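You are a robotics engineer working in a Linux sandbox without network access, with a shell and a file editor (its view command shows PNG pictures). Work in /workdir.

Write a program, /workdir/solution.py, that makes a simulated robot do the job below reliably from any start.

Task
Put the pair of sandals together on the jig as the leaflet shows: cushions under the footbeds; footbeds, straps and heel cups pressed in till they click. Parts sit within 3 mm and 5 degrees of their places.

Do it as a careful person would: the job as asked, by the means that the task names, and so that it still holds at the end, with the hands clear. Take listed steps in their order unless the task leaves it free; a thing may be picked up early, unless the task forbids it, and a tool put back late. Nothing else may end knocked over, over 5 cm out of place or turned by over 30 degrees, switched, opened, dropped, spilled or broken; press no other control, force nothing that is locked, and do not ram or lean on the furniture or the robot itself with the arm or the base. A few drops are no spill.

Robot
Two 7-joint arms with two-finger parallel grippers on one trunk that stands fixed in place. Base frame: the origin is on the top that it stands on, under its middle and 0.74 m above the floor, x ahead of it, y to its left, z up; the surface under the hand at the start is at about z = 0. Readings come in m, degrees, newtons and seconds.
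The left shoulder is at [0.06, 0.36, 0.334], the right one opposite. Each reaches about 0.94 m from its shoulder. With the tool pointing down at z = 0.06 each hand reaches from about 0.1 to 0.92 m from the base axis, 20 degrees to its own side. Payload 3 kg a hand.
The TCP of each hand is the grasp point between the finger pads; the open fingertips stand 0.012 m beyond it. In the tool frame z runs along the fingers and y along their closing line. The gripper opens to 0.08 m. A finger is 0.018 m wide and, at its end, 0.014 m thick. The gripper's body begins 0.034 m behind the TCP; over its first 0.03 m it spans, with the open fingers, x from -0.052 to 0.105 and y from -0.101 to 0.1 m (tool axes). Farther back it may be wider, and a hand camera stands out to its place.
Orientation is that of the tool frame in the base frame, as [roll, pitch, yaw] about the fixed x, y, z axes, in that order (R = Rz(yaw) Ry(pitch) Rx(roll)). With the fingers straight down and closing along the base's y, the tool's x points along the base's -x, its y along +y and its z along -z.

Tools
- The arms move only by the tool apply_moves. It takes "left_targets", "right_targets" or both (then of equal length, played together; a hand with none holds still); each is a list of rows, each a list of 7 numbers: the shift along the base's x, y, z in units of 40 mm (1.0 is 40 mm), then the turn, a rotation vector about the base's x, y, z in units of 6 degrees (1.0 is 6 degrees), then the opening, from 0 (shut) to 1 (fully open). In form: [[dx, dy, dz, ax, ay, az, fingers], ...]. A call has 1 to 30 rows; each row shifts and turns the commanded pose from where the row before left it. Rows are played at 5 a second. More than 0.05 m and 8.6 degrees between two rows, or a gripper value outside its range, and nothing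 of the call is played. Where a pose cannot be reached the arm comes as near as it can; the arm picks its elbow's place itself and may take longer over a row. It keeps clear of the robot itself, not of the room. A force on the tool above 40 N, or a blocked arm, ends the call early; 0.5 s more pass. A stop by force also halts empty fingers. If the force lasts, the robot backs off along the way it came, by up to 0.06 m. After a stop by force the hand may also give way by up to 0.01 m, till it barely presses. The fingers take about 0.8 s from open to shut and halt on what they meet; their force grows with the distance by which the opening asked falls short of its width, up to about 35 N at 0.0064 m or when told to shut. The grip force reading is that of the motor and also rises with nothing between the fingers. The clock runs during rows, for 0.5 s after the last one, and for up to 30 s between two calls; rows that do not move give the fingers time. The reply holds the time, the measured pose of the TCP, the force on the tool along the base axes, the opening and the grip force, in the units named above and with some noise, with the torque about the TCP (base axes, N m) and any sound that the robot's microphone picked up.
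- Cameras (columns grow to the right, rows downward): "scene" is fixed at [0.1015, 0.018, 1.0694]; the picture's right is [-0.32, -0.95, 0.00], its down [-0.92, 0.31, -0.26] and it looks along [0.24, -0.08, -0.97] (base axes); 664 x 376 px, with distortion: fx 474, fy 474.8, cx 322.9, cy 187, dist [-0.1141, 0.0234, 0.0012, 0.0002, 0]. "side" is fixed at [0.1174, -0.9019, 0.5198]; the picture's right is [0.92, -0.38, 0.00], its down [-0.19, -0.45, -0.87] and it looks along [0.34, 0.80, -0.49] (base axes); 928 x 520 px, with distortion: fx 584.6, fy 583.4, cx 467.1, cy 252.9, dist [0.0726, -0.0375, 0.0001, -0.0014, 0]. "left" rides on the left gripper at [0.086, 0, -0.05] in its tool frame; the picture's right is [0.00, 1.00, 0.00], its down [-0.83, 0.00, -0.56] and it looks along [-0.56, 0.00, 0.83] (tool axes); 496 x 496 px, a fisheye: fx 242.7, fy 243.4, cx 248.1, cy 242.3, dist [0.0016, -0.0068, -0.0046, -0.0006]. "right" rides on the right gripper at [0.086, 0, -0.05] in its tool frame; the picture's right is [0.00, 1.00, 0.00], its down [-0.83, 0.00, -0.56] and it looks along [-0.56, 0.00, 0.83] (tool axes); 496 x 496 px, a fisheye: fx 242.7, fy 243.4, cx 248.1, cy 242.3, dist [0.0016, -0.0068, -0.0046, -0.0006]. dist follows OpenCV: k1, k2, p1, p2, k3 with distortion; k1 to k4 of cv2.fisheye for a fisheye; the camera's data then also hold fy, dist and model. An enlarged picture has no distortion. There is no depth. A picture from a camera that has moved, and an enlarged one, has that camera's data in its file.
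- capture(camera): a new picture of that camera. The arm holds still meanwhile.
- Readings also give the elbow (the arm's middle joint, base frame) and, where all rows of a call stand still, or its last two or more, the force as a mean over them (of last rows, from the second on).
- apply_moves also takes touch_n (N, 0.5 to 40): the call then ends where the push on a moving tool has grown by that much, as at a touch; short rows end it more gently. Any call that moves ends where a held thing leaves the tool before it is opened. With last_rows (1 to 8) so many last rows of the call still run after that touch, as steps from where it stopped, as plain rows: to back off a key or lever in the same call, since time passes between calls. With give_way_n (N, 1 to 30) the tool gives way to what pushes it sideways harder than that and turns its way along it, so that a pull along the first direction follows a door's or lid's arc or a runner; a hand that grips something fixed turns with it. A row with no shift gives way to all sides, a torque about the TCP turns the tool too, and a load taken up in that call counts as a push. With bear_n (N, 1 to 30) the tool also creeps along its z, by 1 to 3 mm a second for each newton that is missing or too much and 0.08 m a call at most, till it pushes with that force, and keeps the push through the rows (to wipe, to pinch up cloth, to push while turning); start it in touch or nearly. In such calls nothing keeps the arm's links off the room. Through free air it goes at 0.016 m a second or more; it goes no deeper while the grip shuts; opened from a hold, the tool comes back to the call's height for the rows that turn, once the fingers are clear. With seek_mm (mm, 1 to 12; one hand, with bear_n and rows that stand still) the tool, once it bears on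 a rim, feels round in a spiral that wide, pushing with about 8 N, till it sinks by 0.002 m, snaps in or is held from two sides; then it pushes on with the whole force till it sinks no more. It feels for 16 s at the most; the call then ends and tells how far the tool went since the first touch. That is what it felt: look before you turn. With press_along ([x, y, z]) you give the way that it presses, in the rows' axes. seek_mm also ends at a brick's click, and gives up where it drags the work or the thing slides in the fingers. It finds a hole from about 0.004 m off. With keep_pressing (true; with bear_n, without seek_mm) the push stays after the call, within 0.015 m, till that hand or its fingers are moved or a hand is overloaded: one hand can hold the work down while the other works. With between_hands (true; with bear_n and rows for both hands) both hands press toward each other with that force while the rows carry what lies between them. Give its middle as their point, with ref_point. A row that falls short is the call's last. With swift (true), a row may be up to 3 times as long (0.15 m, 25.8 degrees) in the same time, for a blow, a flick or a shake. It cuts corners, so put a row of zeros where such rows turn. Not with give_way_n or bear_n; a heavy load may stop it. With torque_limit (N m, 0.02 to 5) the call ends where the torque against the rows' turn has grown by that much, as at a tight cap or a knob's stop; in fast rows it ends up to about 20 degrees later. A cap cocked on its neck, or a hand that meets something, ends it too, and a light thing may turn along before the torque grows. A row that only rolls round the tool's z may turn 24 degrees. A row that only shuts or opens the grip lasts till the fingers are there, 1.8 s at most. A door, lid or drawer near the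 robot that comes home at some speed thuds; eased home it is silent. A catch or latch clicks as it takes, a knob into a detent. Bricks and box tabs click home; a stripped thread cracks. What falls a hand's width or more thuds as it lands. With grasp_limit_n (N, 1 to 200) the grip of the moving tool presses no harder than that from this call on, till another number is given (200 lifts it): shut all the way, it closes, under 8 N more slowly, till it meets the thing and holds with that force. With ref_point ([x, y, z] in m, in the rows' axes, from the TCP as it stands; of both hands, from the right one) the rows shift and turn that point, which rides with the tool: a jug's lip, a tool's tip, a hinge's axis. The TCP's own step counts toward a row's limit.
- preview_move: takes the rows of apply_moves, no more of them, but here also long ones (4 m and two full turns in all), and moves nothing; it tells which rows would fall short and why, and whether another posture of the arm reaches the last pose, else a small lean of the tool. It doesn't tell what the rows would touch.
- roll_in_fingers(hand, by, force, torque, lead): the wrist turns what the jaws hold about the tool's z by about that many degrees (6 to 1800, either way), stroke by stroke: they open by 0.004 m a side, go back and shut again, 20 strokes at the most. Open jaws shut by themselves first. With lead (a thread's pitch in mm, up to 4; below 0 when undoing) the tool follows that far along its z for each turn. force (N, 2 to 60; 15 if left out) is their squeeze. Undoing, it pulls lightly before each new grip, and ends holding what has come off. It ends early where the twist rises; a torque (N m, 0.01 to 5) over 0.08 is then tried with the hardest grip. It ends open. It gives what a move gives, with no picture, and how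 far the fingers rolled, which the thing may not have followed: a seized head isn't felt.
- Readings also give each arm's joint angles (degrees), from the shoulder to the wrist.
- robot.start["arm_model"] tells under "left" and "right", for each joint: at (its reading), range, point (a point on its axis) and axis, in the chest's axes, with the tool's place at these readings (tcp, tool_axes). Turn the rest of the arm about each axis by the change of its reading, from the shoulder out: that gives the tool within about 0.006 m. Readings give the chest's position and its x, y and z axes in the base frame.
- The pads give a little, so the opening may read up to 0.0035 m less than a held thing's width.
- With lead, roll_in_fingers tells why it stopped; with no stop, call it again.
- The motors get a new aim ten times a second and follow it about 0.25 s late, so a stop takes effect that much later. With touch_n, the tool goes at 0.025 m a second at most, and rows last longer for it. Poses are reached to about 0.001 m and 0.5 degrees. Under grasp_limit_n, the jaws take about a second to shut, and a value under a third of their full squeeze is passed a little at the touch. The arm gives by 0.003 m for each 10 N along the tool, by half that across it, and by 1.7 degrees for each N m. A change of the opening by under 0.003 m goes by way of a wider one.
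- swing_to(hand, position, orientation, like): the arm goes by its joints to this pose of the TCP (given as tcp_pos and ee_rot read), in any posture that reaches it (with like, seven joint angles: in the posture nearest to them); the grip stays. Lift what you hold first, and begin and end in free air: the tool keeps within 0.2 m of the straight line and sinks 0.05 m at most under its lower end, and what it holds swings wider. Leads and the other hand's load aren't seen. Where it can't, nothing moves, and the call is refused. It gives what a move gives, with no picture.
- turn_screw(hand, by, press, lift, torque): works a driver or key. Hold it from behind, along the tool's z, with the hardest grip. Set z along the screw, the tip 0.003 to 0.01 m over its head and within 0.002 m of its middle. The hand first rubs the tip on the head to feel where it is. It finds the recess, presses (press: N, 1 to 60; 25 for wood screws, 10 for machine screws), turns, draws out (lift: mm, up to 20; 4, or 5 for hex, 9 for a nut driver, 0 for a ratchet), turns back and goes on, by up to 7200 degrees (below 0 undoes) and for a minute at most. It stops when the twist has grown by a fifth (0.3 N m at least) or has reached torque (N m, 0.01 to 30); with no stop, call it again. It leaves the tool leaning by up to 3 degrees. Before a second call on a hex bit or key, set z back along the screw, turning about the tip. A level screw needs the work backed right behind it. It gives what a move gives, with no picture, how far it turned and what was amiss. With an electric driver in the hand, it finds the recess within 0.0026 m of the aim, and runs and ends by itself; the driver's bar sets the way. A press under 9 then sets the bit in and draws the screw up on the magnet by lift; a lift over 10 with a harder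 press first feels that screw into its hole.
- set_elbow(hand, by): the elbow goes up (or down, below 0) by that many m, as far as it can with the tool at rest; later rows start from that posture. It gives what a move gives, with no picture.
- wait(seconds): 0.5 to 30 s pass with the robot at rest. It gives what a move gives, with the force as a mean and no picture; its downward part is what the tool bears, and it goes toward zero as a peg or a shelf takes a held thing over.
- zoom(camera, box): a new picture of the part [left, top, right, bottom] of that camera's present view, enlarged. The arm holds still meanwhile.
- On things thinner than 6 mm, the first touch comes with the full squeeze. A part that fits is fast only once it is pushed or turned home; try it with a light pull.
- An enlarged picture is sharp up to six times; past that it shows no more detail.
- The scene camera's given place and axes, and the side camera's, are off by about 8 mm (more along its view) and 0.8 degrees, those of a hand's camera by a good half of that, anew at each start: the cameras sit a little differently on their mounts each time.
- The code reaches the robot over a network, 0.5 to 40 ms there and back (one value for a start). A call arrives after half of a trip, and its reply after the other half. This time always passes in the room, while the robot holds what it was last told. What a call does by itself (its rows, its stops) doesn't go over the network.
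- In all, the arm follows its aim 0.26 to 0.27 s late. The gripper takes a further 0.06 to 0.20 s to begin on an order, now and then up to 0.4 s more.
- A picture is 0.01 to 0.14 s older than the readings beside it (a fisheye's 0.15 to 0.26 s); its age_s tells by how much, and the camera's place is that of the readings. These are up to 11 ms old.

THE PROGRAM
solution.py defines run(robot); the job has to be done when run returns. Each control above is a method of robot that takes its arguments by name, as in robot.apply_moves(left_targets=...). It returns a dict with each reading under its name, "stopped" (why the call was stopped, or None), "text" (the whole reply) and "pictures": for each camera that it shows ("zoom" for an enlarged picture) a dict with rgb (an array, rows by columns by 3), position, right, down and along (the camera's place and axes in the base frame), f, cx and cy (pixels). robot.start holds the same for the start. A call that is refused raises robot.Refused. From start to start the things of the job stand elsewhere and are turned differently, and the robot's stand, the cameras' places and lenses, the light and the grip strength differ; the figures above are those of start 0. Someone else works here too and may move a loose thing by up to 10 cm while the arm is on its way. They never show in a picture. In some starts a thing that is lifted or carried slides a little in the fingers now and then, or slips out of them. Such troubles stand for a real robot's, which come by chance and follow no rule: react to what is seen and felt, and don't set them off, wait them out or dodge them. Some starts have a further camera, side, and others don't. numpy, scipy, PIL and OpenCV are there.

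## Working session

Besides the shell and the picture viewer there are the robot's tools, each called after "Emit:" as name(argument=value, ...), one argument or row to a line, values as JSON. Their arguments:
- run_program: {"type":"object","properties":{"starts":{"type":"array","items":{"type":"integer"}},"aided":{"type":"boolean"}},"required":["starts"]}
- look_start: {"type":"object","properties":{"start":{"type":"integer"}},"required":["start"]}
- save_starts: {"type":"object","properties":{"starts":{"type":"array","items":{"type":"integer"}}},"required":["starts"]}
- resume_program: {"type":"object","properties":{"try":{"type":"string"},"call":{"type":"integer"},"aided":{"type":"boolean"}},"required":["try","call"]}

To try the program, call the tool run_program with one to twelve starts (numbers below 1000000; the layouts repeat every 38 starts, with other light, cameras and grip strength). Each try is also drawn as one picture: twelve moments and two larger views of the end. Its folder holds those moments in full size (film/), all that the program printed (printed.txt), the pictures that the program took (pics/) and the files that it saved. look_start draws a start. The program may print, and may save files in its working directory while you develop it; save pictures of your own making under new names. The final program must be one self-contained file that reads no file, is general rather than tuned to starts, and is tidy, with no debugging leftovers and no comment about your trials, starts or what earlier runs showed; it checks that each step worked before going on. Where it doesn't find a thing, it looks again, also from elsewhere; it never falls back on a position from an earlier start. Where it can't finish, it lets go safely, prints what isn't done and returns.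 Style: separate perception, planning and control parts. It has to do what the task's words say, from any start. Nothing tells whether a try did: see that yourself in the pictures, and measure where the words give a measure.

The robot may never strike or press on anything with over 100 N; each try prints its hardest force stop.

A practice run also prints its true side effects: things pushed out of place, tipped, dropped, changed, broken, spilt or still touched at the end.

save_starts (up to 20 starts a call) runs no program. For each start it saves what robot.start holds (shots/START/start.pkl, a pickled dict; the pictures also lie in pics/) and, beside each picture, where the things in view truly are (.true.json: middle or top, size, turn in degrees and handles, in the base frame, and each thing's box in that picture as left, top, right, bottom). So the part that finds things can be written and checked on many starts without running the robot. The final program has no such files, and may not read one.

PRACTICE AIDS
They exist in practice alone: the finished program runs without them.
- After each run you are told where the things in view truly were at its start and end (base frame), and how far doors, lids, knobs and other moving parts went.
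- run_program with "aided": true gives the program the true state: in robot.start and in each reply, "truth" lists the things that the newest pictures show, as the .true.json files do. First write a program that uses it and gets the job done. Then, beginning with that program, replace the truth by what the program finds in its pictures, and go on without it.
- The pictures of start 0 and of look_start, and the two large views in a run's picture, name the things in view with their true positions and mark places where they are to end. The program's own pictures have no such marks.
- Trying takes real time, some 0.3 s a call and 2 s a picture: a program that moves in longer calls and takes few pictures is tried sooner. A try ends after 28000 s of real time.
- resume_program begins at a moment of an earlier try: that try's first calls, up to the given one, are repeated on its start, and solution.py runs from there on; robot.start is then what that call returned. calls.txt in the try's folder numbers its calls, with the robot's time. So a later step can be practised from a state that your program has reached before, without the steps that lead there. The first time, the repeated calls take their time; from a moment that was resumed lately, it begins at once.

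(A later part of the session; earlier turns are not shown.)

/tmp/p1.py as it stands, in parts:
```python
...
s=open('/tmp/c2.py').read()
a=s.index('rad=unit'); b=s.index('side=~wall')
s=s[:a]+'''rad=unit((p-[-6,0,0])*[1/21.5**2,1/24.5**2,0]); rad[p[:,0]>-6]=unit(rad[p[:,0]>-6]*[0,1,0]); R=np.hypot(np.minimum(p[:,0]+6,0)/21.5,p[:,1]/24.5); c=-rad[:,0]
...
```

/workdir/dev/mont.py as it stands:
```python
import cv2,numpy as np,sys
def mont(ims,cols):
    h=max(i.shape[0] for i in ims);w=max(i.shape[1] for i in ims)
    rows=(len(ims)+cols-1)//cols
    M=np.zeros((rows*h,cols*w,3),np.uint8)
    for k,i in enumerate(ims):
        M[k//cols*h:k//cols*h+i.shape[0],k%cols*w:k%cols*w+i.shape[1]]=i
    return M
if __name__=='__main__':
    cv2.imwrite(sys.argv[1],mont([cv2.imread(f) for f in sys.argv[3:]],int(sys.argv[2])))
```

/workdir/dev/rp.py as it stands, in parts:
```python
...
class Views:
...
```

```bash
cd /workdir/runs; for s in 69 70 72 75 79 81; do echo == $s; grep "COCK\|sits.*cushion\| jog\|SETBACK\| pick " 044_start$s/dev.txt | cut -c1-150 | sed -n '3,40p' | awk '{$1=$1};1' | grep -v "lean 0 hold" | head -24; done
```

```text
== 69
247.2 COCK 13 2.9
257.0 #24 sits*4 heel cushion e0.87 c0.73 s0.85 d [ 3.1 1. 5.4 -0.8 -21.6 2.2] TRUE-err [0.3 0.7 0.6] yaw 0.0 tilt 21.9/22
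257.0 SETBACK in insert : the heel cushion doesn't sit right [ 67. 20. -2. 129. 1. 30. 4.]
257.0 jog
279.9 #26 sits heel cushion e0.85 c0.87 s0.81 d [ 0.2 -0.5 0.1 -0. -0.1 -0. ] TRUE-err [-0.4 0.1 1. ] yaw -0.0 tilt 0.3/0
302.6 COCK 4 2.4
312.3 #32 sits*9 ball cushion e0.92 c0.86 s0.90 d [ 4.2 0.1 4.7 -0.1 -16.7 -1.7] TRUE-err [ 0.8 -0.7 0.5] yaw -0.0 tilt 16.9/17
312.3 SETBACK in insert : the ball cushion doesn't sit right [ 54. 27. 3. 118. -2. 35. -122.]
312.3 jog
336.6 #34 sits*9 ball cushion e0.82 c0.82 s1.00 d [ 0.9 -0.2 5.4 -3.7 -9.7 -0.6] TRUE-err [ 0.8 -1.2 2.4] yaw -0.0 tilt 10.6/13
336.6 pick left ball cushion at [ 0.38 -0.13 0.04] lean 11 hold [0. 0. 6.] w36 tilt 0 cost 6.2 lift 0.050
414.0 #52 sits ball cushion e0.85 c0.71 s0.80 d [ 0.5 0.4 0.1 -0. -0.1 -0. ] TRUE-err [-0.2 -0.3 0.7] yaw -0.0 tilt 0.3/0
448.7 COCK 56 2.9
456.1 #58 sits*9 heel cushion e0.85 c0.94 s0.98 d [ 1.3 1.7 5.4 18.9 -3.9 -0.2] TRUE-err [ 0.8 -0.9 1.7] yaw -0.0 tilt 19.2/20
456.1 SETBACK in insert : the heel cushion doesn't sit right [ 54. 13. 2. 154. 137. -31. -204.]
456.1 jog
481.5 #60 sits heel cushion e0.69 c0.87 s0.93 d [ 0.8 -0.2 0.4 0.1 0.1 -0. ] TRUE-err [ 0.8 -0.2 1. ] yaw 0.0 tilt 0.0/0
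502.1 COCK 309 3.5
509.5 #66 sits*7 ball cushion e0.87 c0.94 s0.96 d [ 1.6 -3. 5.8 -16. -11.5 -1. ] TRUE-err [0.5 0. 0.2] yaw 0.0 tilt 19.8/20
509.5 SETBACK in insert : the ball cushion doesn't sit right [ 5. -4. 15. 166. 6. 18. -46.]
509.5 jog
530.5 #68 sits ball cushion e0.80 c0.80 s0.83 d [ 1.1 -0.4 -0.1 0.1 0.2 0. ] TRUE-err [1.1 0. 0.8] yaw -0.0 tilt 0.1/0
== 70
252.5 COCK 114 3.4
260.1 #26 sits*5 heel cushion e0.90 c0.87 s0.73 d [-1.5 2.5 5.2 19.8 12.6 0.9] TRUE-err [ 0.3 -0.7 0.1] yaw -0.0 tilt 23.3/24
260.1 SETBACK in insert : the heel cushion doesn't sit right [ 8. 29. 47. 128. 6. 50. -130.]
260.1 jog
283.7 #28 sits*1 heel cushion e0.84 c0.86 s0.93 d [-0.6 1. 3. 14. 2.7 1.9] TRUE-err [-0. -0.3 0.3] yaw -0.0 tilt 14.2/14
283.7 pick right heel cushion at [0.28 0.07 0.04] lean 14 hold [0. 0. 6.] w28 tilt 1 cost 12.6 lift 0.050
388.9 SETBACK in insert : the heel cushion doesn't go into its place [ 48. 13. 14. 142. -0. 23. -58.]
477.9 SETBACK in insert : the heel cushion doesn't go into its place [ 50. 13. 11. 142. 0. 23. -59.]
556.1 SETBACK in insert : the heel cushion doesn't go into its place [ 49. 13. 12. 142. -9. 24. -80.]
648.9 SETBACK in insert : the heel cushion doesn't go into its place [ 49. 13. 12. 142. -1. 25. -88.]
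740.4 SETBACK in insert : the heel cushion doesn't go into its place [-44. 17. 86. 164. -4. 11. -76.]
841.1 SETBACK in insert : the heel cushion doesn't go into its place [ 54. 13. 7. 142. -9. 25. 40.]
930.3 SETBACK in insert : the heel cushion doesn't go into its place [ 38. 5. 15. 150. -4. 44. -184.]
1020.5 SETBACK in insert : the heel cushion doesn't go into its place [ 49. 14. 12. 142. -8. 24. 9.]
1118.2 SETBACK in insert : the heel cushion doesn't go into its place [ 14. 3. 33. 155. 40. 36. -139.]
1157.3 SETBACK in pick : the hand met something on its way down [ 0. 20. 3. 140. -2. 20. -115.]
1235.1 SETBACK in insert : the heel cushion doesn't go into its place [ 22. 4. 26. 151. 22. 42. 28.]
1272.6 SETBACK in pick : the hand met something on its way down [ 6. 19. -2. 140. 2. 20. 63.]
1272.6 SETBACK in step : the heel cushion couldn't be put in [ 6. 19. -2. 140. 2. 20. 63.]
== 72
333.8 COCK 322 2.8
341.4 #26 sits*9 heel cushion e0.90 c0.86 s0.82 d [ 3.9 -1.4 5.3 0.5 -22.8 -1.2] TRUE-err [-0.5 0.1 0.2] yaw -0.0 tilt 22.8/23
341.4 SETBACK in insert : the heel cushion doesn't sit right [ 27. 28. 31. 119. 0. 65. -151.]
341.4 jog
364.2 #28 sits*3 heel cushion e0.78 c0.86 s1.00 d [ 3. 1. 6.8 15.1 -20.6 0.7] TRUE-err [-0.7 -0.2 1.9] yaw -0.0 tilt 25.6/25
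364.2 pick left heel cushion at [0.28 0.07 0.04] lean 26 hold [0. 0. 6.] w28 tilt 1 cost 6.8 lift 0.050
444.1 #44 sits heel cushion e0.90 c0.79 s0.66 d [-0.1 0.9 0. -0.1 -0. -0. ] TRUE-err [0.2 0.7 0.4] yaw -0.0 tilt 0.1/0
461.1 SETBACK in pick : the hand met something on its way down [ 60. 64. 23. 59. -24. 61. -67.]
480.9 COCK 229 2.5
489.8 #52 sits*7 ball cushion e0.88 c0.81 s0.99 d [ -2.2 -1.6 5.3 -12. 14.5 0.3] TRUE-err [-0.1 0.9 0.5] yaw 0.0 tilt 18.8/19
489.8 SETBACK in insert : the ball cushion doesn't sit right [ 51. 20. 2. 131. -4. 30. 56.]
489.8 jog
511.3 #54 sits ball cushion e0.77 c0.76 s0.92 d [-0.6 -0.8 0.1 0. 0.1 -0. ] TRUE-err [-0.1 -0.1 0.5] yaw 0.0 tilt 0.2/0
528.0 SETBACK in pick : the hand met something on its way down [ 63. 49. 7. 85. -7. 46. -48.]
536.8 SETBACK in pick : the hand met something on its way down [ 62. 49. 8. 84. -8. 47. -77.]
560.5 COCK 159 3.0
569.3 #64 sits*7 heel cushion e0.89 c0.82 s0.97 d [-3.6 1. 5. 6.9 23.6 2.4] TRUE-err [0.8 0.4 0. ] yaw -0.0 tilt 24.7/24
569.3 SETBACK in insert : the heel cushion doesn't sit right [ 56. 11. 5. 145. -3. 23. 33.]
569.3 jog
589.9 #66 sits heel cushion e0.80 c0.89 s0.82 d [-0.7 -0.5 0.8 -0.1 0.2 0. ] TRUE-err [-0.3 0.7 -0.3] yaw -0.0 tilt 0.2/7
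607.6 COCK 139 3.1
614.6 #72 sits*6 ball cushion e0.90 c0.82 s1.00 d [-3.5 2.7 6.6 14.9 15.9 2.2] TRUE-err [-0.8 0. 0.8] yaw -0.0 tilt 21.9/22
614.6 SETBACK in insert : the ball cushion doesn't sit right [ 49. 17. 2. 136. 2. 26. 50.]
614.6 jog
== 75
262.9 COCK 98 2.9
271.3 #24 sits*3 heel cushion e0.92 c0.81 s0.89 d [ 0.1 3. 4.7 21.6 -0.6 -1. ] TRUE-err [ 0.2 -1.1 -0.1] yaw 0.0 tilt 21.6/22
271.3 SETBACK in insert : the heel cushion doesn't sit right [ 45. 35. 23. 109. -0. 39. -86.]
271.3 jog
297.9 #26 sits heel cushion e0.69 c0.88 s0.74 d [ 0. -1.3 0.1 0.2 -0.1 -0. ] TRUE-err [ 0. -1.2 0.6] yaw 0.0 tilt 0.2/0
320.6 COCK 326 2.7
328.6 #32 sits*2 ball cushion e0.91 c0.82 s1.00 d [ 1.8 -0.6 4.5 -0.4 -14.4 0.1] TRUE-err [-0.1 -0.7 0.9] yaw 0.0 tilt 14.3/14
328.6 SETBACK in insert : the ball cushion doesn't sit right [ 59. 39. 2. 96. -2. 46. -118.]
328.6 jog
351.9 #34 sits ball cushion e0.82 c0.77 s0.85 d [ 0.2 0.6 0.3 -0. 0. -0. ] TRUE-err [-1.1 -0.4 0.8] yaw 0.0 tilt 0.1/0
364.1 SETBACK in pick : there is no room for the hand [ -14. 20. -11. 123. 52. 48. -125.]
439.6 COCK 112 2.6
449.1 #47 sits*4 heel cushion e0.84 c0.96 s1.00 d [-0.9 3.3 5.4 21.6 11.4 0.2] TRUE-err [-0.2 0.4 0.5] yaw -0.0 tilt 24.4/25
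449.1 SETBACK in insert : the heel cushion doesn't sit right [ 8. -11. 2. 170. -12. 49. -10.]
449.1 jog
472.9 #49 sits heel cushion e0.73 c0.88 s0.93 d [ 0.4 0.2 0.4 0. 0.1 -0. ] TRUE-err [ 0.3 -0.1 1.1] yaw -0.0 tilt 0.1/0
480.8 SETBACK in pick : the ball cushion isn't where it was [-50. 5. -14. 161. 1. 28. -4.]
520.7 COCK 252 2.7
532.2 #57 sits*3 ball cushion e0.89 c0.85 s0.99 d [ -2.4 -2.9 6.4 -16.8 12.7 -0.4] TRUE-err [-0.2 0.4 0.6] yaw -0.0 tilt 21.2/21
532.2 SETBACK in insert : the ball cushion doesn't sit right [ -1. -7. 3. 171. -3. 16. 4.]
532.2 jog
555.3 #59 sits ball cushion e0.73 c0.79 s0.92 d [ 0.2 -0.9 0.4 -0. 0.1 -0. ] TRUE-err [ 0.4 -0.1 1. ] yaw 0.0 tilt 0.2/0
== 79
290.6 SETBACK in pick : the right sole slipped out of the fingers [ 68. 30. -2. 121. 2. 29. 65.]
412.7 COCK 87 3.4
421.0 #31 sits*5 heel cushion e0.90 c0.83 s0.94 d [-0.4 5. 5.2 23. 0.2 -1.1] TRUE-err [0.1 1.1 0.5] yaw 0.0 tilt 23.0/23
421.0 SETBACK in insert : the heel cushion doesn't sit right [ 63. -1. -11. 162. 0. 17. -8.]
421.0 jog
441.4 #33 sits*3 heel cushion e0.83 c0.85 s1.00 d [ 0. 0.9 3.8 14. -2.4 -1.4] TRUE-err [ 0.2 -0.1 0.2] yaw 0.0 tilt 14.3/16
441.4 pick left heel cushion at [0.29 0.06 0.04] lean 14 hold [0. 0. 6.] w28 tilt 1 cost 10.3 lift 0.050
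466.2 SETBACK in pick : the heel cushion isn't between the fingers as it should be [-10. 0. 63. 162. 1. 17. -53.]
481.3 jog
505.5 #38 sits heel cushion e0.80 c0.91 s0.83 d [ 0.2 -0.7 -0.3 0. 0.1 -0. ] TRUE-err [0.2 0.1 0.1] yaw 0.0 tilt 0.2/0
529.2 COCK 41 2.7
538.0 #44 sits*3 ball cushion e0.89 c0.78 s0.86 d [ 3.2 1.7 6. 12.5 -14.9 -1.1] TRUE-err [-0.3 0.4 0.3] yaw 0.0 tilt 19.6/20
538.0 SETBACK in insert : the ball cushion doesn't sit right [ 12. 28. 34. 124. 18. 42. -121.]
538.0 jog
554.7 #46 sits ball cushion e0.76 c0.80 s0.83 d [1.2 0.3 0.2 0.1 0.2 0. ] TRUE-err [0.3 0.3 1. ] yaw 0.0 tilt 0.2/0
573.6 COCK 73 3.3
585.2 #52 sits*4 heel cushion e0.85 c0.86 s0.94 d [ 0.4 4.4 5.2 21.6 0.3 3.4] TRUE-err [-0.3 0.2 0.4] yaw 0.0 tilt 21.6/23
585.2 SETBACK in insert : the heel cushion doesn't sit right [ 48. 2. 6. 158. -1. 19. -4.]
585.2 jog
603.8 #54 sits*4 heel cushion e0.82 c0.82 s0.88 d [-0.2 1. 2.5 13.7 -4.7 0.9] TRUE-err [-0.5 -0.3 0.8] yaw 0.0 tilt 14.4/10
603.8 pick right heel cushion at [ 0.28 -0.05 0.04] lean 14 hold [0. 0. 6.] w28 tilt 40 cost 12.9 lift 0.055
625.1 SETBACK in pick : the heel cushion isn't between the fingers as it should be [ -35. -28. 96. 158. -108. 7. -167.]
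642.0 jog
665.9 #59 sits heel cushion e0.84 c0.83 s0.79 d [-1. -1.1 0.3 0.1 -0. 0. ] TRUE-err [ 0.5 -0.8 1.1] yaw 0.0 tilt 0.1/0
== 81
286.9 COCK 170 3.2
297.5 #26 sits*4 heel cushion e0.91 c0.85 s0.86 d [-3.8 0.3 5.4 0.7 22.2 -2. ] TRUE-err [ 0.4 -0.6 0.5] yaw -0.0 tilt 22.3/23
297.5 SETBACK in insert : the heel cushion doesn't sit right [ 61. 68. 23. 51. -12. 54. -46.]
297.5 jog
319.5 #28 sits heel cushion e0.73 c0.80 s0.90 d [-0.1 -0.3 0.6 -0.1 0.1 -0. ] TRUE-err [ 0.1 -0.6 -0.8] yaw 0.0 tilt 0.2/8
343.7 COCK 162 3.4
352.9 #34 sits*6 ball cushion e0.90 c0.81 s0.93 d [-4.2 1. 4.9 0.2 17.1 -1.2] TRUE-err [-0.6 0.4 0.2] yaw 0.0 tilt 17.1/17
352.9 SETBACK in insert : the ball cushion doesn't sit right [-12. -6. -1. 169. -0. 16. 18.]
352.9 jog
375.1 #36 sits*8 ball cushion e0.82 c0.74 s0.97 d [-0.2 -0.5 4.2 -0.1 8.1 1.2] TRUE-err [ 0.3 -0.2 0.6] yaw 0.0 tilt 8.1/13
375.1 pick right ball cushion at [ 0.38 -0.44 0.04] lean 8 hold [0. 0. 6.] w36 tilt 0 cost 8.1 lift 0.050
451.0 #50 sits ball cushion e0.87 c0.75 s0.80 d [-0.1 0.2 -0.1 -0.3 -0.1 -0. ] TRUE-err [0.3 0.8 0.4] yaw -0.0 tilt 0.4/0
473.5 COCK 116 3.5
481.0 #56 sits*4 heel cushion e0.83 c0.88 s1.00 d [-1.6 2.5 5.5 18.9 14.6 1.7] TRUE-err [-0.4 -0.3 0.7] yaw 0.0 tilt 24.0/25
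481.0 SETBACK in insert : the heel cushion doesn't sit right [-14. -12. -29. 172. -54. 25. -53.]
481.0 jog
506.1 #58 sits*4 heel cushion e0.81 c0.88 s0.87 d [ 0.1 1.7 3. 17. 3. -0.5] TRUE-err [-0.3 -0.6 0.3] yaw 0.0 tilt 17.3/14
506.1 pick right heel cushion at [ 0.29 -0.55 0.04] lean 17 hold [0. 0. 6.] w28 tilt 2 cost 17.3 lift 0.050
531.8 SETBACK in pick : the heel cushion isn't between the fingers as it should be [-77. 16. 50. 146. 148. -25. 50.]
549.1 jog
576.4 #63 sits heel cushion e0.71 c0.82 s0.90 d [ 1.3 0.5 0.3 0.2 -0.1 -0. ] TRUE-err [-0.4 -0.2 0.7] yaw 0.0 tilt 0.3/0
592.9 COCK 72 2.9
601.8 #69 sits*9 ball cushion e0.86 c0.80 s0.90 d [ 0.6 2. 5.1 16.3 -9.4 -2. ] TRUE-err [-0.9 -1.1 0.1] yaw 0.0 tilt 18.9/16
601.8 SETBACK in insert : the ball cushion doesn't sit right [-93. 1. 63. 161. -0. 19. -89.]
```

```bash
cd /workdir/runs; grep -A75 "COCK" 044_start70/dev.txt | cut -c1-200 | head -76 | awk '{$1=$1};1'
```

```text
252.5 COCK 114 3.4
254.9 apply 9x [ -0.4 3.5 -40.1] f0 {'touch_n': 6} [0.2836, 0.069, 0.0674] F [-0.6, 0.3, -0.2] op 0.0261
255.7 apply 1x [-0.3 -0.3 -6.4] f0 {'touch_n': 8} [0.2827, 0.0686, 0.0607] F [0.8, 0.0, -1.0] op 0.0261
257.0 apply 1x [0. 0. 0.] f42 [0.2826, 0.0685, 0.0608] F [0.4, -0.4, 0.9] op 0.042
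259.1 apply 2x [ 0. 0. 46.8] f42 [0.281, 0.0693, 0.1079] F [-0.5, -0.4, 0.0] op 0.042
260.1 #26 sits*5 heel cushion e0.90 c0.87 s0.73 d [-1.5 2.5 5.2 19.8 12.6 0.9] TRUE-err [ 0.3 -0.7 0.1] yaw -0.0 tilt 23.3/24
260.1 SETBACK in insert : the heel cushion doesn't sit right [ 8. 29. 47. 128. 6. 50. -130.]
260.1 jog
263.9 swing [0.3301, 0.1151, 0.1545] F [-0.7, 0.0, 0.4] op 0.042 [ 36. 16. 23. 128. 3. 38. -34.]
266.9 swing [0.2846, 0.0659, 0.1055] F [0.1, 0.7, -0.3] op 0.042 [ 65. 13. -2. 141. 1. 26. 62.]
269.1 apply 8x [ 0.2 -0.5 -38.7] f42 {'touch_n': 6} [0.2851, 0.0641, 0.0667] F [0.2, 0.7, 0.3] op 0.042
270.1 apply 1x [ -0.3 1.3 -11.9] f42 {'touch_n': 8} [0.2848, 0.066, 0.0546] F [-0.6, -0.8, 0.6] op 0.042
271.2 apply 1x [0. 0. 0.] f23 [0.2845, 0.0669, 0.0553] F [0.3, 2.1, 0.8] op 0.0232
272.2 apply 1x [0. 0. 0.] f42 [0.285, 0.0661, 0.0553] F [-0.1, 0.3, 1.0] op 0.0422
273.4 apply 3x [ 0. 0. 50.2] f42 [0.2833, 0.066, 0.1055] F [-0.4, -0.2, -0.3] op 0.0422
273.4 inspect
274.6 apply 1x [0. 0. 0.] f80 [0.2835, 0.0662, 0.1054] F [0.0, 0.3, 0.0] op 0.0799
275.6 swing [0.2388, 0.0665, 0.16] F [-0.6, 0.6, -0.4] op 0.0799 [ 70. 3. -2. 144. 0. 33. 67.]
282.6 swing [0.2233, 0.0959, 0.1849] F [0.0, -0.1, -0.8] op 0.0799 [ 34. 3. 36. 140. -3. 38. -152.]
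283.7 #27 track left sole e0.89 c0.77 s1.00 d [-0.4 0.6 0.1 0. 0. 0.1] TRUE-err [0.5 0.3 0. ] yaw -0.4 tilt 0.1/0
283.7 #28 sits*1 heel cushion e0.84 c0.86 s0.93 d [-0.6 1. 3. 14. 2.7 1.9] TRUE-err [-0. -0.3 0.3] yaw -0.0 tilt 14.2/14
283.7 pick right heel cushion at [0.28 0.07 0.04] lean 14 hold [0. 0. 6.] w28 tilt 1 cost 12.6 lift 0.050
293.6 swing [0.3021, 0.0768, 0.1043] F [0.1, 0.4, -0.1] op 0.0799 [ -5. 36. 63. 133. -53. 43. -203.]
294.7 #29 track heel cushion e0.85 c0.77 s0.99 d [0.1 0.3 0.1 0. 0. 0. ] TRUE-err [0.1 0. 0.3] yaw -0.0 tilt 14.2/14
296.8 apply 7x [ 0. 0. -30.2] f80 {'touch_n': 6} [0.302, 0.0769, 0.0748] F [0.0, -0.3, 0.1] op 0.0799
297.9 #30 track heel cushion e0.89 c0.67 s0.94 d [-0. -0.3 0.1 0. 0. 0. ] TRUE-err [ 0.1 -0.3 0.4] yaw -0.0 tilt 14.2/14
299.5 apply 5x [ -0.1 -0.4 -20.8] f80 {'touch_n': 6} [0.3019, 0.0763, 0.0535] F [-0.2, -0.5, 3.1] op 0.0799
300.8 apply 1x [0. 0. 0.] f0 [0.2969, 0.0761, 0.0536] F [-11.7, -3.2, 5.7] op 0.0262
302.0 apply 3x [ 0. 0. 50.6] f0 [0.3027, 0.0772, 0.1041] F [-0.7, -0.2, -0.1] op 0.0262
303.0 #31 measure_load heel cushion e0.95 c0.61 s0.81 d [-0.4 0.4 -0.7 -2.2 -1.5 -0. ] TRUE-err [ 0.4 -1.3 -0.9] yaw -0.0 tilt 10.3/10
303.0 set_down
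303.0 #32 measure_load heel cushion e0.95 c0.61 s0.81 d [-0.1 0.2 0.1 0.1 -0.1 0. ] TRUE-err [ 0.3 -1.1 -0.7] yaw -0.0 tilt 10.3/10
304.7 swing [0.3038, 0.0772, 0.1346] F [-0.2, -0.4, -0.5] op 0.0262 [ -9. 33. 68. 134. -48. 45. -204.]
306.8 swing [0.4641, -0.3351, 0.1286] F [0.2, 1.4, -0.1] op 0.0262 [ -20. 4. 22. 147. -1. 41. -176.]
308.1 swing [0.5442, -0.3293, 0.069] F [0.9, 0.0, -0.5] op 0.0262 [ -9. 23. 11. 131. -5. 39. -173.]
309.1 #33 measure_load heel cushion e0.92 c0.78 s0.82 d [ 0.1 -0.3 0.1 0. 0.1 -0. ] TRUE-err [-1. 0.1 -0. ] yaw -0.0 tilt 0.3/0
311.4 apply 8x [ 0.1 -0.4 -38.4] f0 {'touch_n': 6} [0.5441, -0.3297, 0.0309] F [-0.8, 0.4, 0.0] op 0.0262
313.1 apply 5x [ -0.1 0.4 -14.3] f0 {'touch_n': 4} [0.5439, -0.3296, 0.0183] F [-0.1, -0.5, 1.4] op 0.0262 row 5 (right hand): TOUCH
314.7 apply 1x [0. 0. 0.] f80 [0.5438, -0.3296, 0.0182] F [-0.1, 0.5, 0.5] op 0.0802
315.8 apply 3x [ 0. 0. 50.8] f80 [0.544, -0.3307, 0.0694] F [-0.4, -0.8, -0.5] op 0.0802
316.8 #34 track heel cushion e0.88 c0.95 s1.00 d [ 0.4 -0.8 -0. 0. 0. 0. ] TRUE-err [ 0.4 -0.8 -0.5] yaw -0.0 tilt 0.0/0
316.8 pick right heel cushion at [ 0.54 -0.33 0. ] lean 0 hold [0. 0. 6.] w28 tilt 0 cost 2.3 lift 0.050
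321.0 swing [0.5405, -0.3295, 0.0662] F [0.3, 0.4, 0.0] op 0.0802 [ 8. 20. -3. 140. 3. 21. -59.]
322.1 apply 1x [0. 0. 0.] f42 [0.5405, -0.3295, 0.0661] F [-0.5, 0.2, 0.0] op 0.042
323.2 #35 track heel cushion e0.85 c0.97 s1.00 d [-0. 0.4 0.2 0. 0. 0. ] TRUE-err [ 0.4 -0.4 -0.3] yaw -0.0 tilt 0.0/0
325.1 apply 6x [ -0.1 0.1 -29.9] f42 {'touch_n': 6} [0.5407, -0.3307, 0.0369] F [0.2, -0.1, 0.3] op 0.042
326.1 #36 track heel cushion e0.84 c0.97 s1.00 d [-0.3 -0.4 0.1 0. 0. 0. ] TRUE-err [ 0.1 -0.8 -0.3] yaw -0.0 tilt 0.0/0
327.7 apply 5x [ 0.1 0.6 -20.8] f42 {'touch_n': 6} [0.5396, -0.3292, 0.0149] F [-0.9, 0.1, -0.2] op 0.042
328.5 apply 1x [ 0.5 -0.6 1.3] f42 {'touch_n': 8} [0.541, -0.3297, 0.0159] F [0.5, 0.2, -0.2] op 0.042
329.2 apply 1x [-0.9 -0.1 0.3] f42 {'touch_n': 8} [0.5399, -0.3301, 0.0158] F [0.1, 0.2, 0.1] op 0.042
330.4 apply 1x [0. 0. 0.] f0 [0.5399, -0.33, 0.0159] F [0.0, 0.2, -0.3] op 0.0261
331.6 apply 3x [ 0. 0. 50.2] f0 [0.5387, -0.3289, 0.0659] F [0.1, -0.3, 0.5] op 0.0261
332.6 #37 measure_load heel cushion e0.92 c0.92 s0.78 d [-0.1 0.1 -0. -0.2 0.3 -0. ] TRUE-err [0.2 0.2 0.6] yaw -0.0 tilt 0.2/0
332.6 insert
333.8 swing [0.5389, -0.329, 0.0961] F [-0.8, 1.0, 0.1] op 0.0261 [ 7. 14. -3. 141. 2. 24. -58.]
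335.2 swing [0.5057, -0.1809, 0.2069] F [0.1, -0.5, 0.8] op 0.0261 [ 29. 1. -3. 137. -19. 47. -63.]
337.4 swing [0.285, 0.0646, 0.1067] F [-0.2, -0.1, 1.0] op 0.0261 [ 55. 13. 6. 141. -3. 26. -55.]
338.4 #38 measure_load heel cushion e0.94 c0.88 s0.76 d [-0.2 0.1 0.2 -0.1 0. -0. ] TRUE-err [-0.5 -0. 0.8] yaw -0.0 tilt 0.4/0
338.4 #39 track left sole e0.28 c0.45 s1.00 d [ 2.4 -1.1 0.2 0. -0. -1.2] TRUE-err [-9.1 -5.9 0.2] yaw 1.3 tilt 0.1/0
341.7 apply 9x [ -0.1 0.7 -40.4] f0 {'touch_n': 6} [0.2842, 0.0671, 0.0663] F [-0.2, 0.4, 0.9] op 0.0261
342.7 #40 measure_load heel cushion e0.92 c0.91 s0.78 d [ 0.1 -0.1 -0.1 -0.1 -0.1 -0. ] TRUE-err [-0.2 -0.7 0.3] yaw -0.0 tilt 0.1/0
342.7 #41 track left sole e0.25 c0.35 s0.71 d [ 0.4 0.4 0.2 -0. 0. 0.1] TRUE-err [-11.1 -4.4 0.2] yaw 2.7 tilt 0.1/0
343.7 apply 1x [ 0.6 -1.5 -7.8] f0 {'touch_n': 8} [0.285, 0.065, 0.0588] F [0.2, 0.1, -0.4] op 0.0261
344.8 apply 4x [-0.2 0.5 -8.3] f0 {'touch_n': 5} [0.2847, 0.065, 0.057] F [-0.8, -0.7, 1.3] op 0.0261 row 2 (right hand): TOUCH
345.5 apply 1x [0.1 0.5 9.5] f0 [0.2849, 0.0666, 0.0666] F [0.2, 0.4, 0.4] op 0.0261
346.5 #42 measure_load heel cushion e0.93 c0.90 s0.78 d [ 0. -0.1 -0. -0.3 -0.2 -0. ] TRUE-err [-0.5 -0.1 0.3] yaw -0.0 tilt 0.4/0
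346.5 #43 track left sole e0.26 c0.35 s0.71 d [-0.4 0.6 0.3 -0. 0. 0. ] TRUE-err [-11.9 -4.2 0.3] yaw 2.6 tilt 0.1/0
347.6 apply 1x [ 0.2 -1.8 -7.9] f0 {'touch_n': 8} [0.2857, 0.0649, 0.0588] F [-0.3, -0.4, -0.1] op 0.0261
348.3 apply 1x [-0.6 -0.1 -0.3] f0 {'touch_n': 8} [0.2846, 0.0646, 0.0578] F [-0.8, -0.4, -1.4] op 0.0261
349.1 apply 1x [0.5 0.2 0.7] f0 {'touch_n': 8} [0.2847, 0.0646, 0.0588] F [0.1, 0.1, -0.5] op 0.0261
350.1 apply 4x [ 0.4 0.2 -8.3] f0 {'touch_n': 5} [0.286, 0.0644, 0.057] F [-0.1, 0.2, 0.0] op 0.0261 row 2 (right hand): TOUCH
350.8 apply 1x [-1.2 1. 9.5] f0 [0.2848, 0.0658, 0.0664] F [-0.1, -0.1, -0.8] op 0.0261
351.8 #44 measure_load heel cushion e0.93 c0.90 s0.78 d [-0.2 -0.2 -0.1 -0.2 -0.2 -0. ] TRUE-err [ 0.2 -0.2 0.3] yaw -0.0 tilt 0.3/0
351.8 #45 track left sole e0.26 c0.35 s0.71 d [ 0.2 1. 0.2 -0. -0. 0.2] TRUE-err [-11.3 -2.8 0.3] yaw 2.7 tilt 0.1/0
352.8 apply 1x [-0.2 0.5 -7.8] f0 {'touch_n': 8} [0.2849, 0.0652, 0.0586] F [0.1, 0.2, -0.1] op 0.0261
353.6 apply 1x [-0.2 0.9 -0. ] f0 {'touch_n': 8} [0.2841, 0.0672, 0.0586] F [0.7, 0.1, -0.6] op 0.0261
```

```bash
cd /workdir/runs; python - <<'EOF'
import glob,re,numpy as np
J=[];S=[];S2=[];J2=[]
for f in sorted(glob.glob('04[234]_*/dev.txt')+glob.glob('038_*/dev.txt')):
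    if '044_start70' in f: continue
    first=False; ins=False
    for l in open(f):
        if ' insert' in l and 'SETB' not in l: first=True; ins=True
        if ' pick ' in l or ' step ' in l or 'set_down' in l: ins=False
        m=re.search(r'track (jig|left sole|right sole) e([\d.]+) c([\d.]+) s([\d.]+)',l)
        if m and ins:
            ((J if first else J2) if m[1]=='jig' else (S if first else S2)).append((float(m[2]),float(m[3]),float(m[4]),f[:11],l.split()[1])); first=False
for L in (J,J2,S,S2): print(len(L),sorted(L)[:7])
EOF
grep -h "calibrate jig" 04[23]_*/dev.txt | awk '{print $5}' | sort | tr '\n' ' '; grep -B6 "SETBACK.*met" 044_start72/dev.txt | cut -c1-190| awk '{$1=$1};1'
```

```text
82 [(0.0, 0.0, 0.0, '038_start52', '#23'), (0.0, 0.0, 0.0, '042_start71', '#7'), (0.22, 0.0, 0.0, '042_start73', '#15'), (0.39, 0.78, 0.08, '043_start74', '#21'), (0.39, 0.89, 0.07, '038_start51', '#15'), (0.4, 0.83, 0.04, '043_start44', '#15'), (0.43, 0.94, 0.39, '038_start74', '#13')]
103 [(0.2, 0.06, 0.0, '042_start73', '#17'), (0.28, 0.5, 0.0, '043_start44', '#17'), (0.32, 0.5, 0.0, '038_start52', '#25'), (0.4, 0.71, 0.21, '044_start79', '#13'), (0.4, 0.74, 0.2, '044_start79', '#11'), (0.42, 0.93, 0.41, '043_start74', '#15'), (0.42, 0.94, 0.41, '038_start74', '#15')]
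532 [(0.0, 0.0, 0.0, '038_start38', '#64'), (0.0, 0.0, 0.0, '038_start39', '#65'), (0.0, 0.0, 0.0, '038_start39', '#72'), (0.0, 0.0, 0.0, '038_start41', '#59'), (0.0, 0.0, 0.0, '038_start49', '#65'), (0.0, 0.0, 0.0, '038_start50', '#55'), (0.0, 0.0, 0.0, '038_start50', '#62')]
641 [(0.0, 0.0, 0.0, '043_start67', '#64'), (0.06, 0.0, 0.15, '038_start39', '#189'), (0.07, 0.0, 0.17, '038_start39', '#177'), (0.09, 0.0, 0.14, '038_start39', '#212'), (0.09, 0.02, 0.15, '038_start39', '#166'), (0.1, 0.05, 0.2, '038_start39', '#132'), (0.11, 0.04, 0.18, '038_start39', '#118')]
e0.38 e0.42 e0.45 e0.45 e0.47 e0.48 e0.50 e0.56 e0.57 e0.57 e0.58 e0.58 e0.59 e0.59 e0.61 e0.61 e0.61 e0.62 e0.62 e0.62 e0.63 e0.63 e0.63 e0.64 e0.64 e0.65 e0.65 e0.65 e0.67 e0.67 e0.68 e0.68 e0.68 e0.69 e0.70 e0.70 e0.71 e0.72 e0.72 e0.72 e0.73 e0.73 e0.73 e0.73 e0.75 e0.76 e0.77 e0.79 453.8 apply 1x [0. 0. 0.] f50 [0.2846, 0.3839, 0.0745] F [-0.2, 0.0, 0.6] op 0.0497
454.8 #45 track ball cushion e0.90 c0.93 s1.00 d [-0.4 -1. 0.4 0. 0. 0. ] TRUE-err [-0.3 0.2 -0.2] yaw 0.0 tilt 0.0/0
457.1 apply 8x [ 0.1 -0.7 -38.3] f50 {'touch_n': 6} [0.2849, 0.3823, 0.0366] F [-0.2, 1.1, 1.0] op 0.0497
458.2 #46 track ball cushion e0.89 c0.93 s1.00 d [-0. -0.4 0.1 0. 0. 0. ] TRUE-err [-0.3 -0.1 -0.1] yaw 0.0 tilt 0.0/0
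460.0 apply 5x [ -0.1 0.5 -20.5] f50 {'touch_n': 6} [0.2858, 0.3836, 0.0201] F [1.0, -0.1, 0.0] op 0.0497 row 5 (right hand): TOUCH
461.1 apply 3x [ 0. 0. 54.5] f50 [0.2827, 0.3828, 0.0745] F [-0.5, -0.7, -0.4] op 0.0497
461.1 SETBACK in pick : the hand met something on its way down [ 60. 64. 23. 59. -24. 61. -67.]
--
521.0 #55 track heel cushion e0.90 c0.72 s1.00 d [ 1.5 -2.1 -0.2 0. 0. 0. ] TRUE-err [-0.3 -0.4 -0.7] yaw -0.0 tilt 0.0/0
522.7 apply 1x [ 0.4 -2.7 -0.6] f42 {'touch_n': 8} [0.3241, -0.3045, 0.0657] F [0.1, 0.2, -0.3] op 0.0425
524.4 apply 6x [ 0.6 0.1 -29.9] f42 {'touch_n': 6} [0.3247, -0.3047, 0.0355] F [0.7, 0.4, 0.4] op 0.0425
525.5 #56 track heel cushion e0.90 c0.55 s1.00 d [-0.2 0. -0.1 0. 0. 0. ] TRUE-err [-0.5 -0.3 -0.8] yaw -0.0 tilt 0.0/0
527.0 apply 4x [ 0.2 0.5 -19.5] f42 {'touch_n': 6} [0.324, -0.3049, 0.0213] F [-1.1, 0.7, 0.3] op 0.0425 row 4 (left hand): TOUCH
528.0 apply 2x [ 0. 0. 44.4] f42 [0.3233, -0.3024, 0.0658] F [-0.5, 0.4, -0.2] op 0.0425
528.0 SETBACK in pick : the hand met something on its way down [ 63. 49. 7. 85. -7. 46. -48.]
--
530.1 swing [0.3245, -0.3043, 0.0659] F [-0.1, 0.2, 0.9] op 0.0425 [ 63. 49. 7. 85. -8. 46. -78.]
531.1 #57 track heel cushion e0.91 c0.92 s1.00 d [-0.4 0.1 0.1 0. 0. 0. ] TRUE-err [-0.9 -0.3 -0.7] yaw -0.0 tilt 0.0/0
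533.2 apply 7x [ -0.4 0. -30.1] f42 {'touch_n': 6} [0.3242, -0.3038, 0.0349] F [-0.3, 0.0, -0.5] op 0.0425
534.3 #58 track heel cushion e0.91 c0.93 s1.00 d [ 0. -0.2 0. 0. 0. 0. ] TRUE-err [-0.9 -0.5 -0.7] yaw -0.0 tilt 0.0/0
535.8 apply 4x [ 0.1 -0.8 -19.2] f42 {'touch_n': 6} [0.3245, -0.3048, 0.0213] F [0.3, 0.4, 0.1] op 0.0425 row 4 (left hand): TOUCH
536.8 apply 2x [ 0. 0. 44.6] f42 [0.3245, -0.3052, 0.0665] F [0.0, -0.1, -0.6] op 0.0425
536.8 SETBACK in pick : the hand met something on its way down [ 62. 49. 8. 84. -8. 47. -77.]
```

```bash
cd /workdir/runs; grep -A14 "SETBACK.*met" 044_start72/dev.txt | cut -c1-190| awk '{$1=$1};1' | sed -n '1,15p;28,45p'; ls 044_start72/film | head -20; cd ../dev; cat > /tmp/v.py <<'EOF'
from rp import *
V=Views('044_start72')
im=[]
for n in range(1,400):
    try: v=V[n]
    except Exception: break
    if v.distortion is not None and any(abs(v.time-t)<.3 for t in (454.8,521.0,531.1)): im.append(cv2.resize(v.rgb[...,::-1],(660,660)))
cv2.imwrite('/workdir/pics/a.png',np.hstack(im))
EOF
PYTHONPATH=. timeout 100 python /tmp/v.py
```

```text
461.1 SETBACK in pick : the hand met something on its way down [ 60. 64. 23. 59. -24. 61. -67.]
461.1 pick right ball cushion at [0.28 0.38 0.01] lean 0 hold [0. 0. 6.] w36 tilt 0 cost 3.7 lift 0.051
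466.5 swing [0.2847, 0.3826, 0.0672] F [-0.7, -0.4, 1.1] op 0.0497 [ 62. 64. 19. 59. -20. 60. 21.]
467.6 #47 track ball cushion e0.87 c0.95 s1.00 d [ 0.1 0.7 -0.1 0. 0. 0. ] TRUE-err [-0.2 0.5 -0.2] yaw 0.0 tilt 0.0/0
469.8 apply 7x [ 0.1 1. -30.7] f50 {'touch_n': 6} [0.2845, 0.3838, 0.0356] F [0.8, -0.2, 0.2] op 0.0497
470.8 #48 track ball cushion e0.88 c0.95 s1.00 d [-0.3 0. 0.1 0. 0. 0. ] TRUE-err [-0.5 0.6 -0.1] yaw 0.0 tilt 0.0/0
472.2 apply 4x [ -0.2 -0.2 -19.4] f50 {'touch_n': 6} [0.2843, 0.3832, 0.0161] F [0.3, 0.0, -0.1] op 0.0497
473.9 apply 1x [0. 0. 0.] f0 [0.2841, 0.3831, 0.0159] F [0.4, 0.1, 0.0] op 0.0348
475.1 apply 3x [ 0. 0. 51.1] f0 [0.2844, 0.3821, 0.0681] F [-0.2, 0.1, 0.6] op 0.0348
476.1 #49 measure_load ball cushion e0.92 c0.93 s0.90 d [-0.5 0.5 0.4 0.1 0.5 -0. ] TRUE-err [0.1 1.3 0.1] yaw 0.0 tilt 0.6/2
476.1 insert
479.0 swing [0.3814, 0.0656, 0.1058] F [0.4, 0.5, -0.4] op 0.0347 [ 48. 20. 5. 130. -4. 31. 56.]
480.0 #50 measure_load ball cushion e0.94 c0.78 s0.88 d [-0.3 0.1 -0.3 0.4 0.4 -0. ] TRUE-err [ 0.2 0.5 -0.1] yaw 0.0 tilt 0.7/1
480.0 #51 track left sole e0.91 c0.80 s0.94 d [-0.2 0.7 0.2 -0. -0. 0.1] TRUE-err [ 0.1 0.5 -0. ] yaw 0.1 tilt 0.1/0
480.9 apply 1x [-0.3 1.2 -1.5] f0 {'touch_n': 8} [0.3809, 0.0682, 0.1044] F [0.6, -0.2, -0.3] op 0.0347
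544.3 #59 track heel cushion e0.90 c0.93 s1.00 d [ 0.8 0.1 -0.3 0. 0. 0. ] TRUE-err [-0.1 -0.4 -1. ] yaw -0.0 tilt 0.0/0
546.4 apply 7x [ 0.9 0.3 -30. ] f42 {'touch_n': 6} [0.3249, -0.3051, 0.0368] F [-0.7, -0.4, -1.2] op 0.0425
547.5 #60 track heel cushion e0.91 c0.92 s1.00 d [ 0.1 -0.4 0. 0. 0. 0. ] TRUE-err [ 0. -0.8 -1. ] yaw -0.0 tilt 0.0/0
549.1 apply 5x [ 0.2 0.3 -21.5] f42 {'touch_n': 6} [0.3244, -0.3045, 0.0131] F [1.1, -0.5, -0.2] op 0.0425
549.9 apply 1x [ 0.7 -0.3 2.4] f42 {'touch_n': 8} [0.3257, -0.3052, 0.0168] F [-0.4, 0.5, -0.5] op 0.0425
550.6 apply 1x [-0.6 0.4 -1.3] f42 {'touch_n': 8} [0.3253, -0.3039, 0.0155] F [-0.6, -0.3, -0.6] op 0.0425
551.4 apply 1x [-0.2 -0.9 0. ] f42 {'touch_n': 8} [0.3245, -0.3055, 0.0156] F [0.1, 0.9, 0.5] op 0.0425
552.1 apply 1x [ 0.6 0.7 -0.1] f42 {'touch_n': 8} [0.3259, -0.3049, 0.0144] F [-0.1, 0.8, -0.1] op 0.0425
552.9 apply 1x [-0.8 0.1 1.1] f42 {'touch_n': 8} [0.3243, -0.3044, 0.0168] F [-0.9, 1.1, 0.3] op 0.0425
553.6 apply 1x [ 0.8 -0.4 -1.3] f42 {'touch_n': 8} [0.3255, -0.3048, 0.0156] F [-0.1, -0.3, 0.1] op 0.0425
554.8 apply 1x [0. 0. 0.] f0 [0.3255, -0.3048, 0.0156] F [-0.2, 0.0, 1.1] op 0.0266
555.9 apply 2x [ 0. 0. 49.9] f0 [0.3222, -0.3032, 0.0651] F [0.3, 0.0, 0.5] op 0.0266
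00_0s.png
01_23s.png
02_50s.png
03_86s.png
04_118s.png
05_146s.png
06_191s.png
07_264s.png
08_326s.png
09_449s.png
10_552s.png
11_662s.pngTraceback (most recent call last):
  File "/tmp/v.py", line 1, in <module>
    from rp import *
  File "/workdir/dev/rp.py", line 1, in <module>
    from data import *
  File "/workdir/dev/data.py", line 1, in <module>
    from load import *
  File "/workdir/dev/load.py", line 7, in <module>
    S=load()
  File "/workdir/dev/load.py", line 5, in load
    if f.split('/')[-1][:2]<=upto: exec(compile(open(f).read(),f,'exec'),m.__dict__)
                                   ~~~~^^^^^^^^^^^^^^^^^^^^^^^^^^^^^^^^^^^^^^^^^^^^^
  File "/workdir/dev/src/00_base.py", line 13, in <module>
    import cv2
ModuleNotFoundError: No module named 'cv2'
```

View /workdir/pics/a.png

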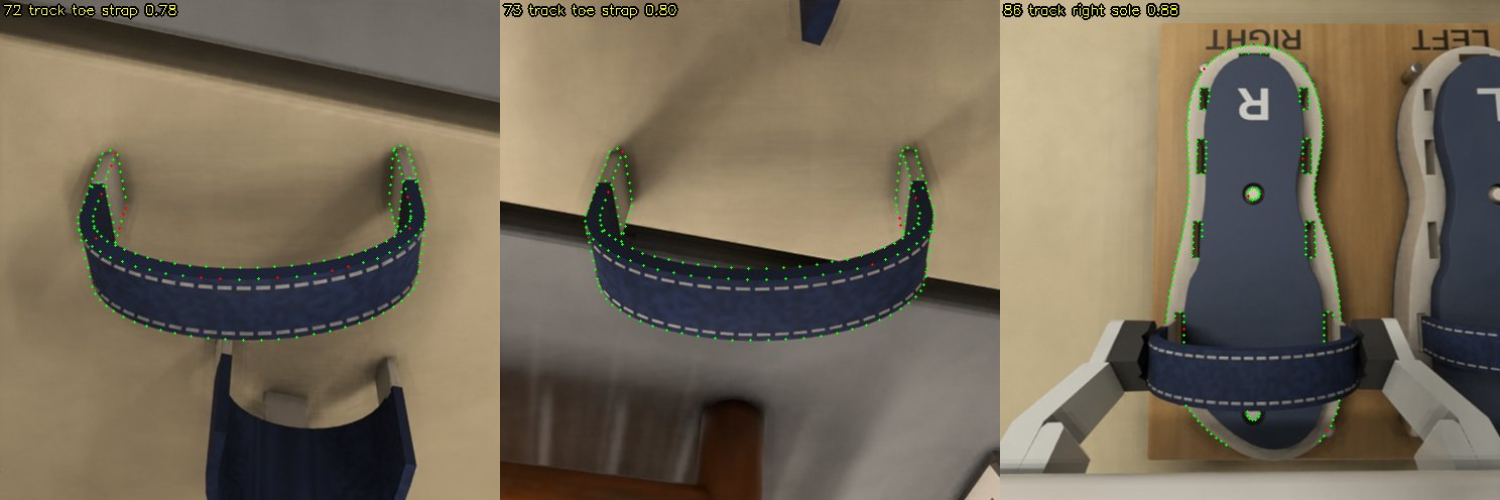

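```bash
cd /workdir/dev; cp /tmp/v.py v_tmp.py; timeout 100 python v_tmp.py; grep found ../runs/044_start72/dev.txt | cut -c1-100
```

```text
  151.9    found jig [0.33 0.01 0.02] 1.3 lean 0
  151.9    found heel cushion [ 0.32 -0.3   0.01] 1.25 lean 0
  151.9    found right sole [ 0.32 -0.16  0.01] 1.36 lean 0
  151.9    found right footbed [ 0.11 -0.22  0.  ] 1.33 lean 0
  151.9    found ball cushion [ 0.4  -0.26  0.  ] 1.29 lean 0
  151.9    found left sole [0.32 0.18 0.01] 1.39 lean 0
  151.9    found left footbed [0.32 0.29 0.  ] 1.3 lean 0
  151.9    found heel cushion [0.1  0.23 0.  ] 1.25 lean 0
  151.9    found toe strap [0.49 0.27 0.02] 1.31 lean 0
  151.9    found ankle strap [0.45 0.17 0.03] 1.18 lean 0
  151.9    found heel cup [0.18 0.2  0.03] 1.3 lean 0
  151.9    found ball cushion [0.28 0.38 0.  ] 1.25 lean 0
  151.9    found instep strap [0.45 0.43 0.03] 1.4 lean 0
```

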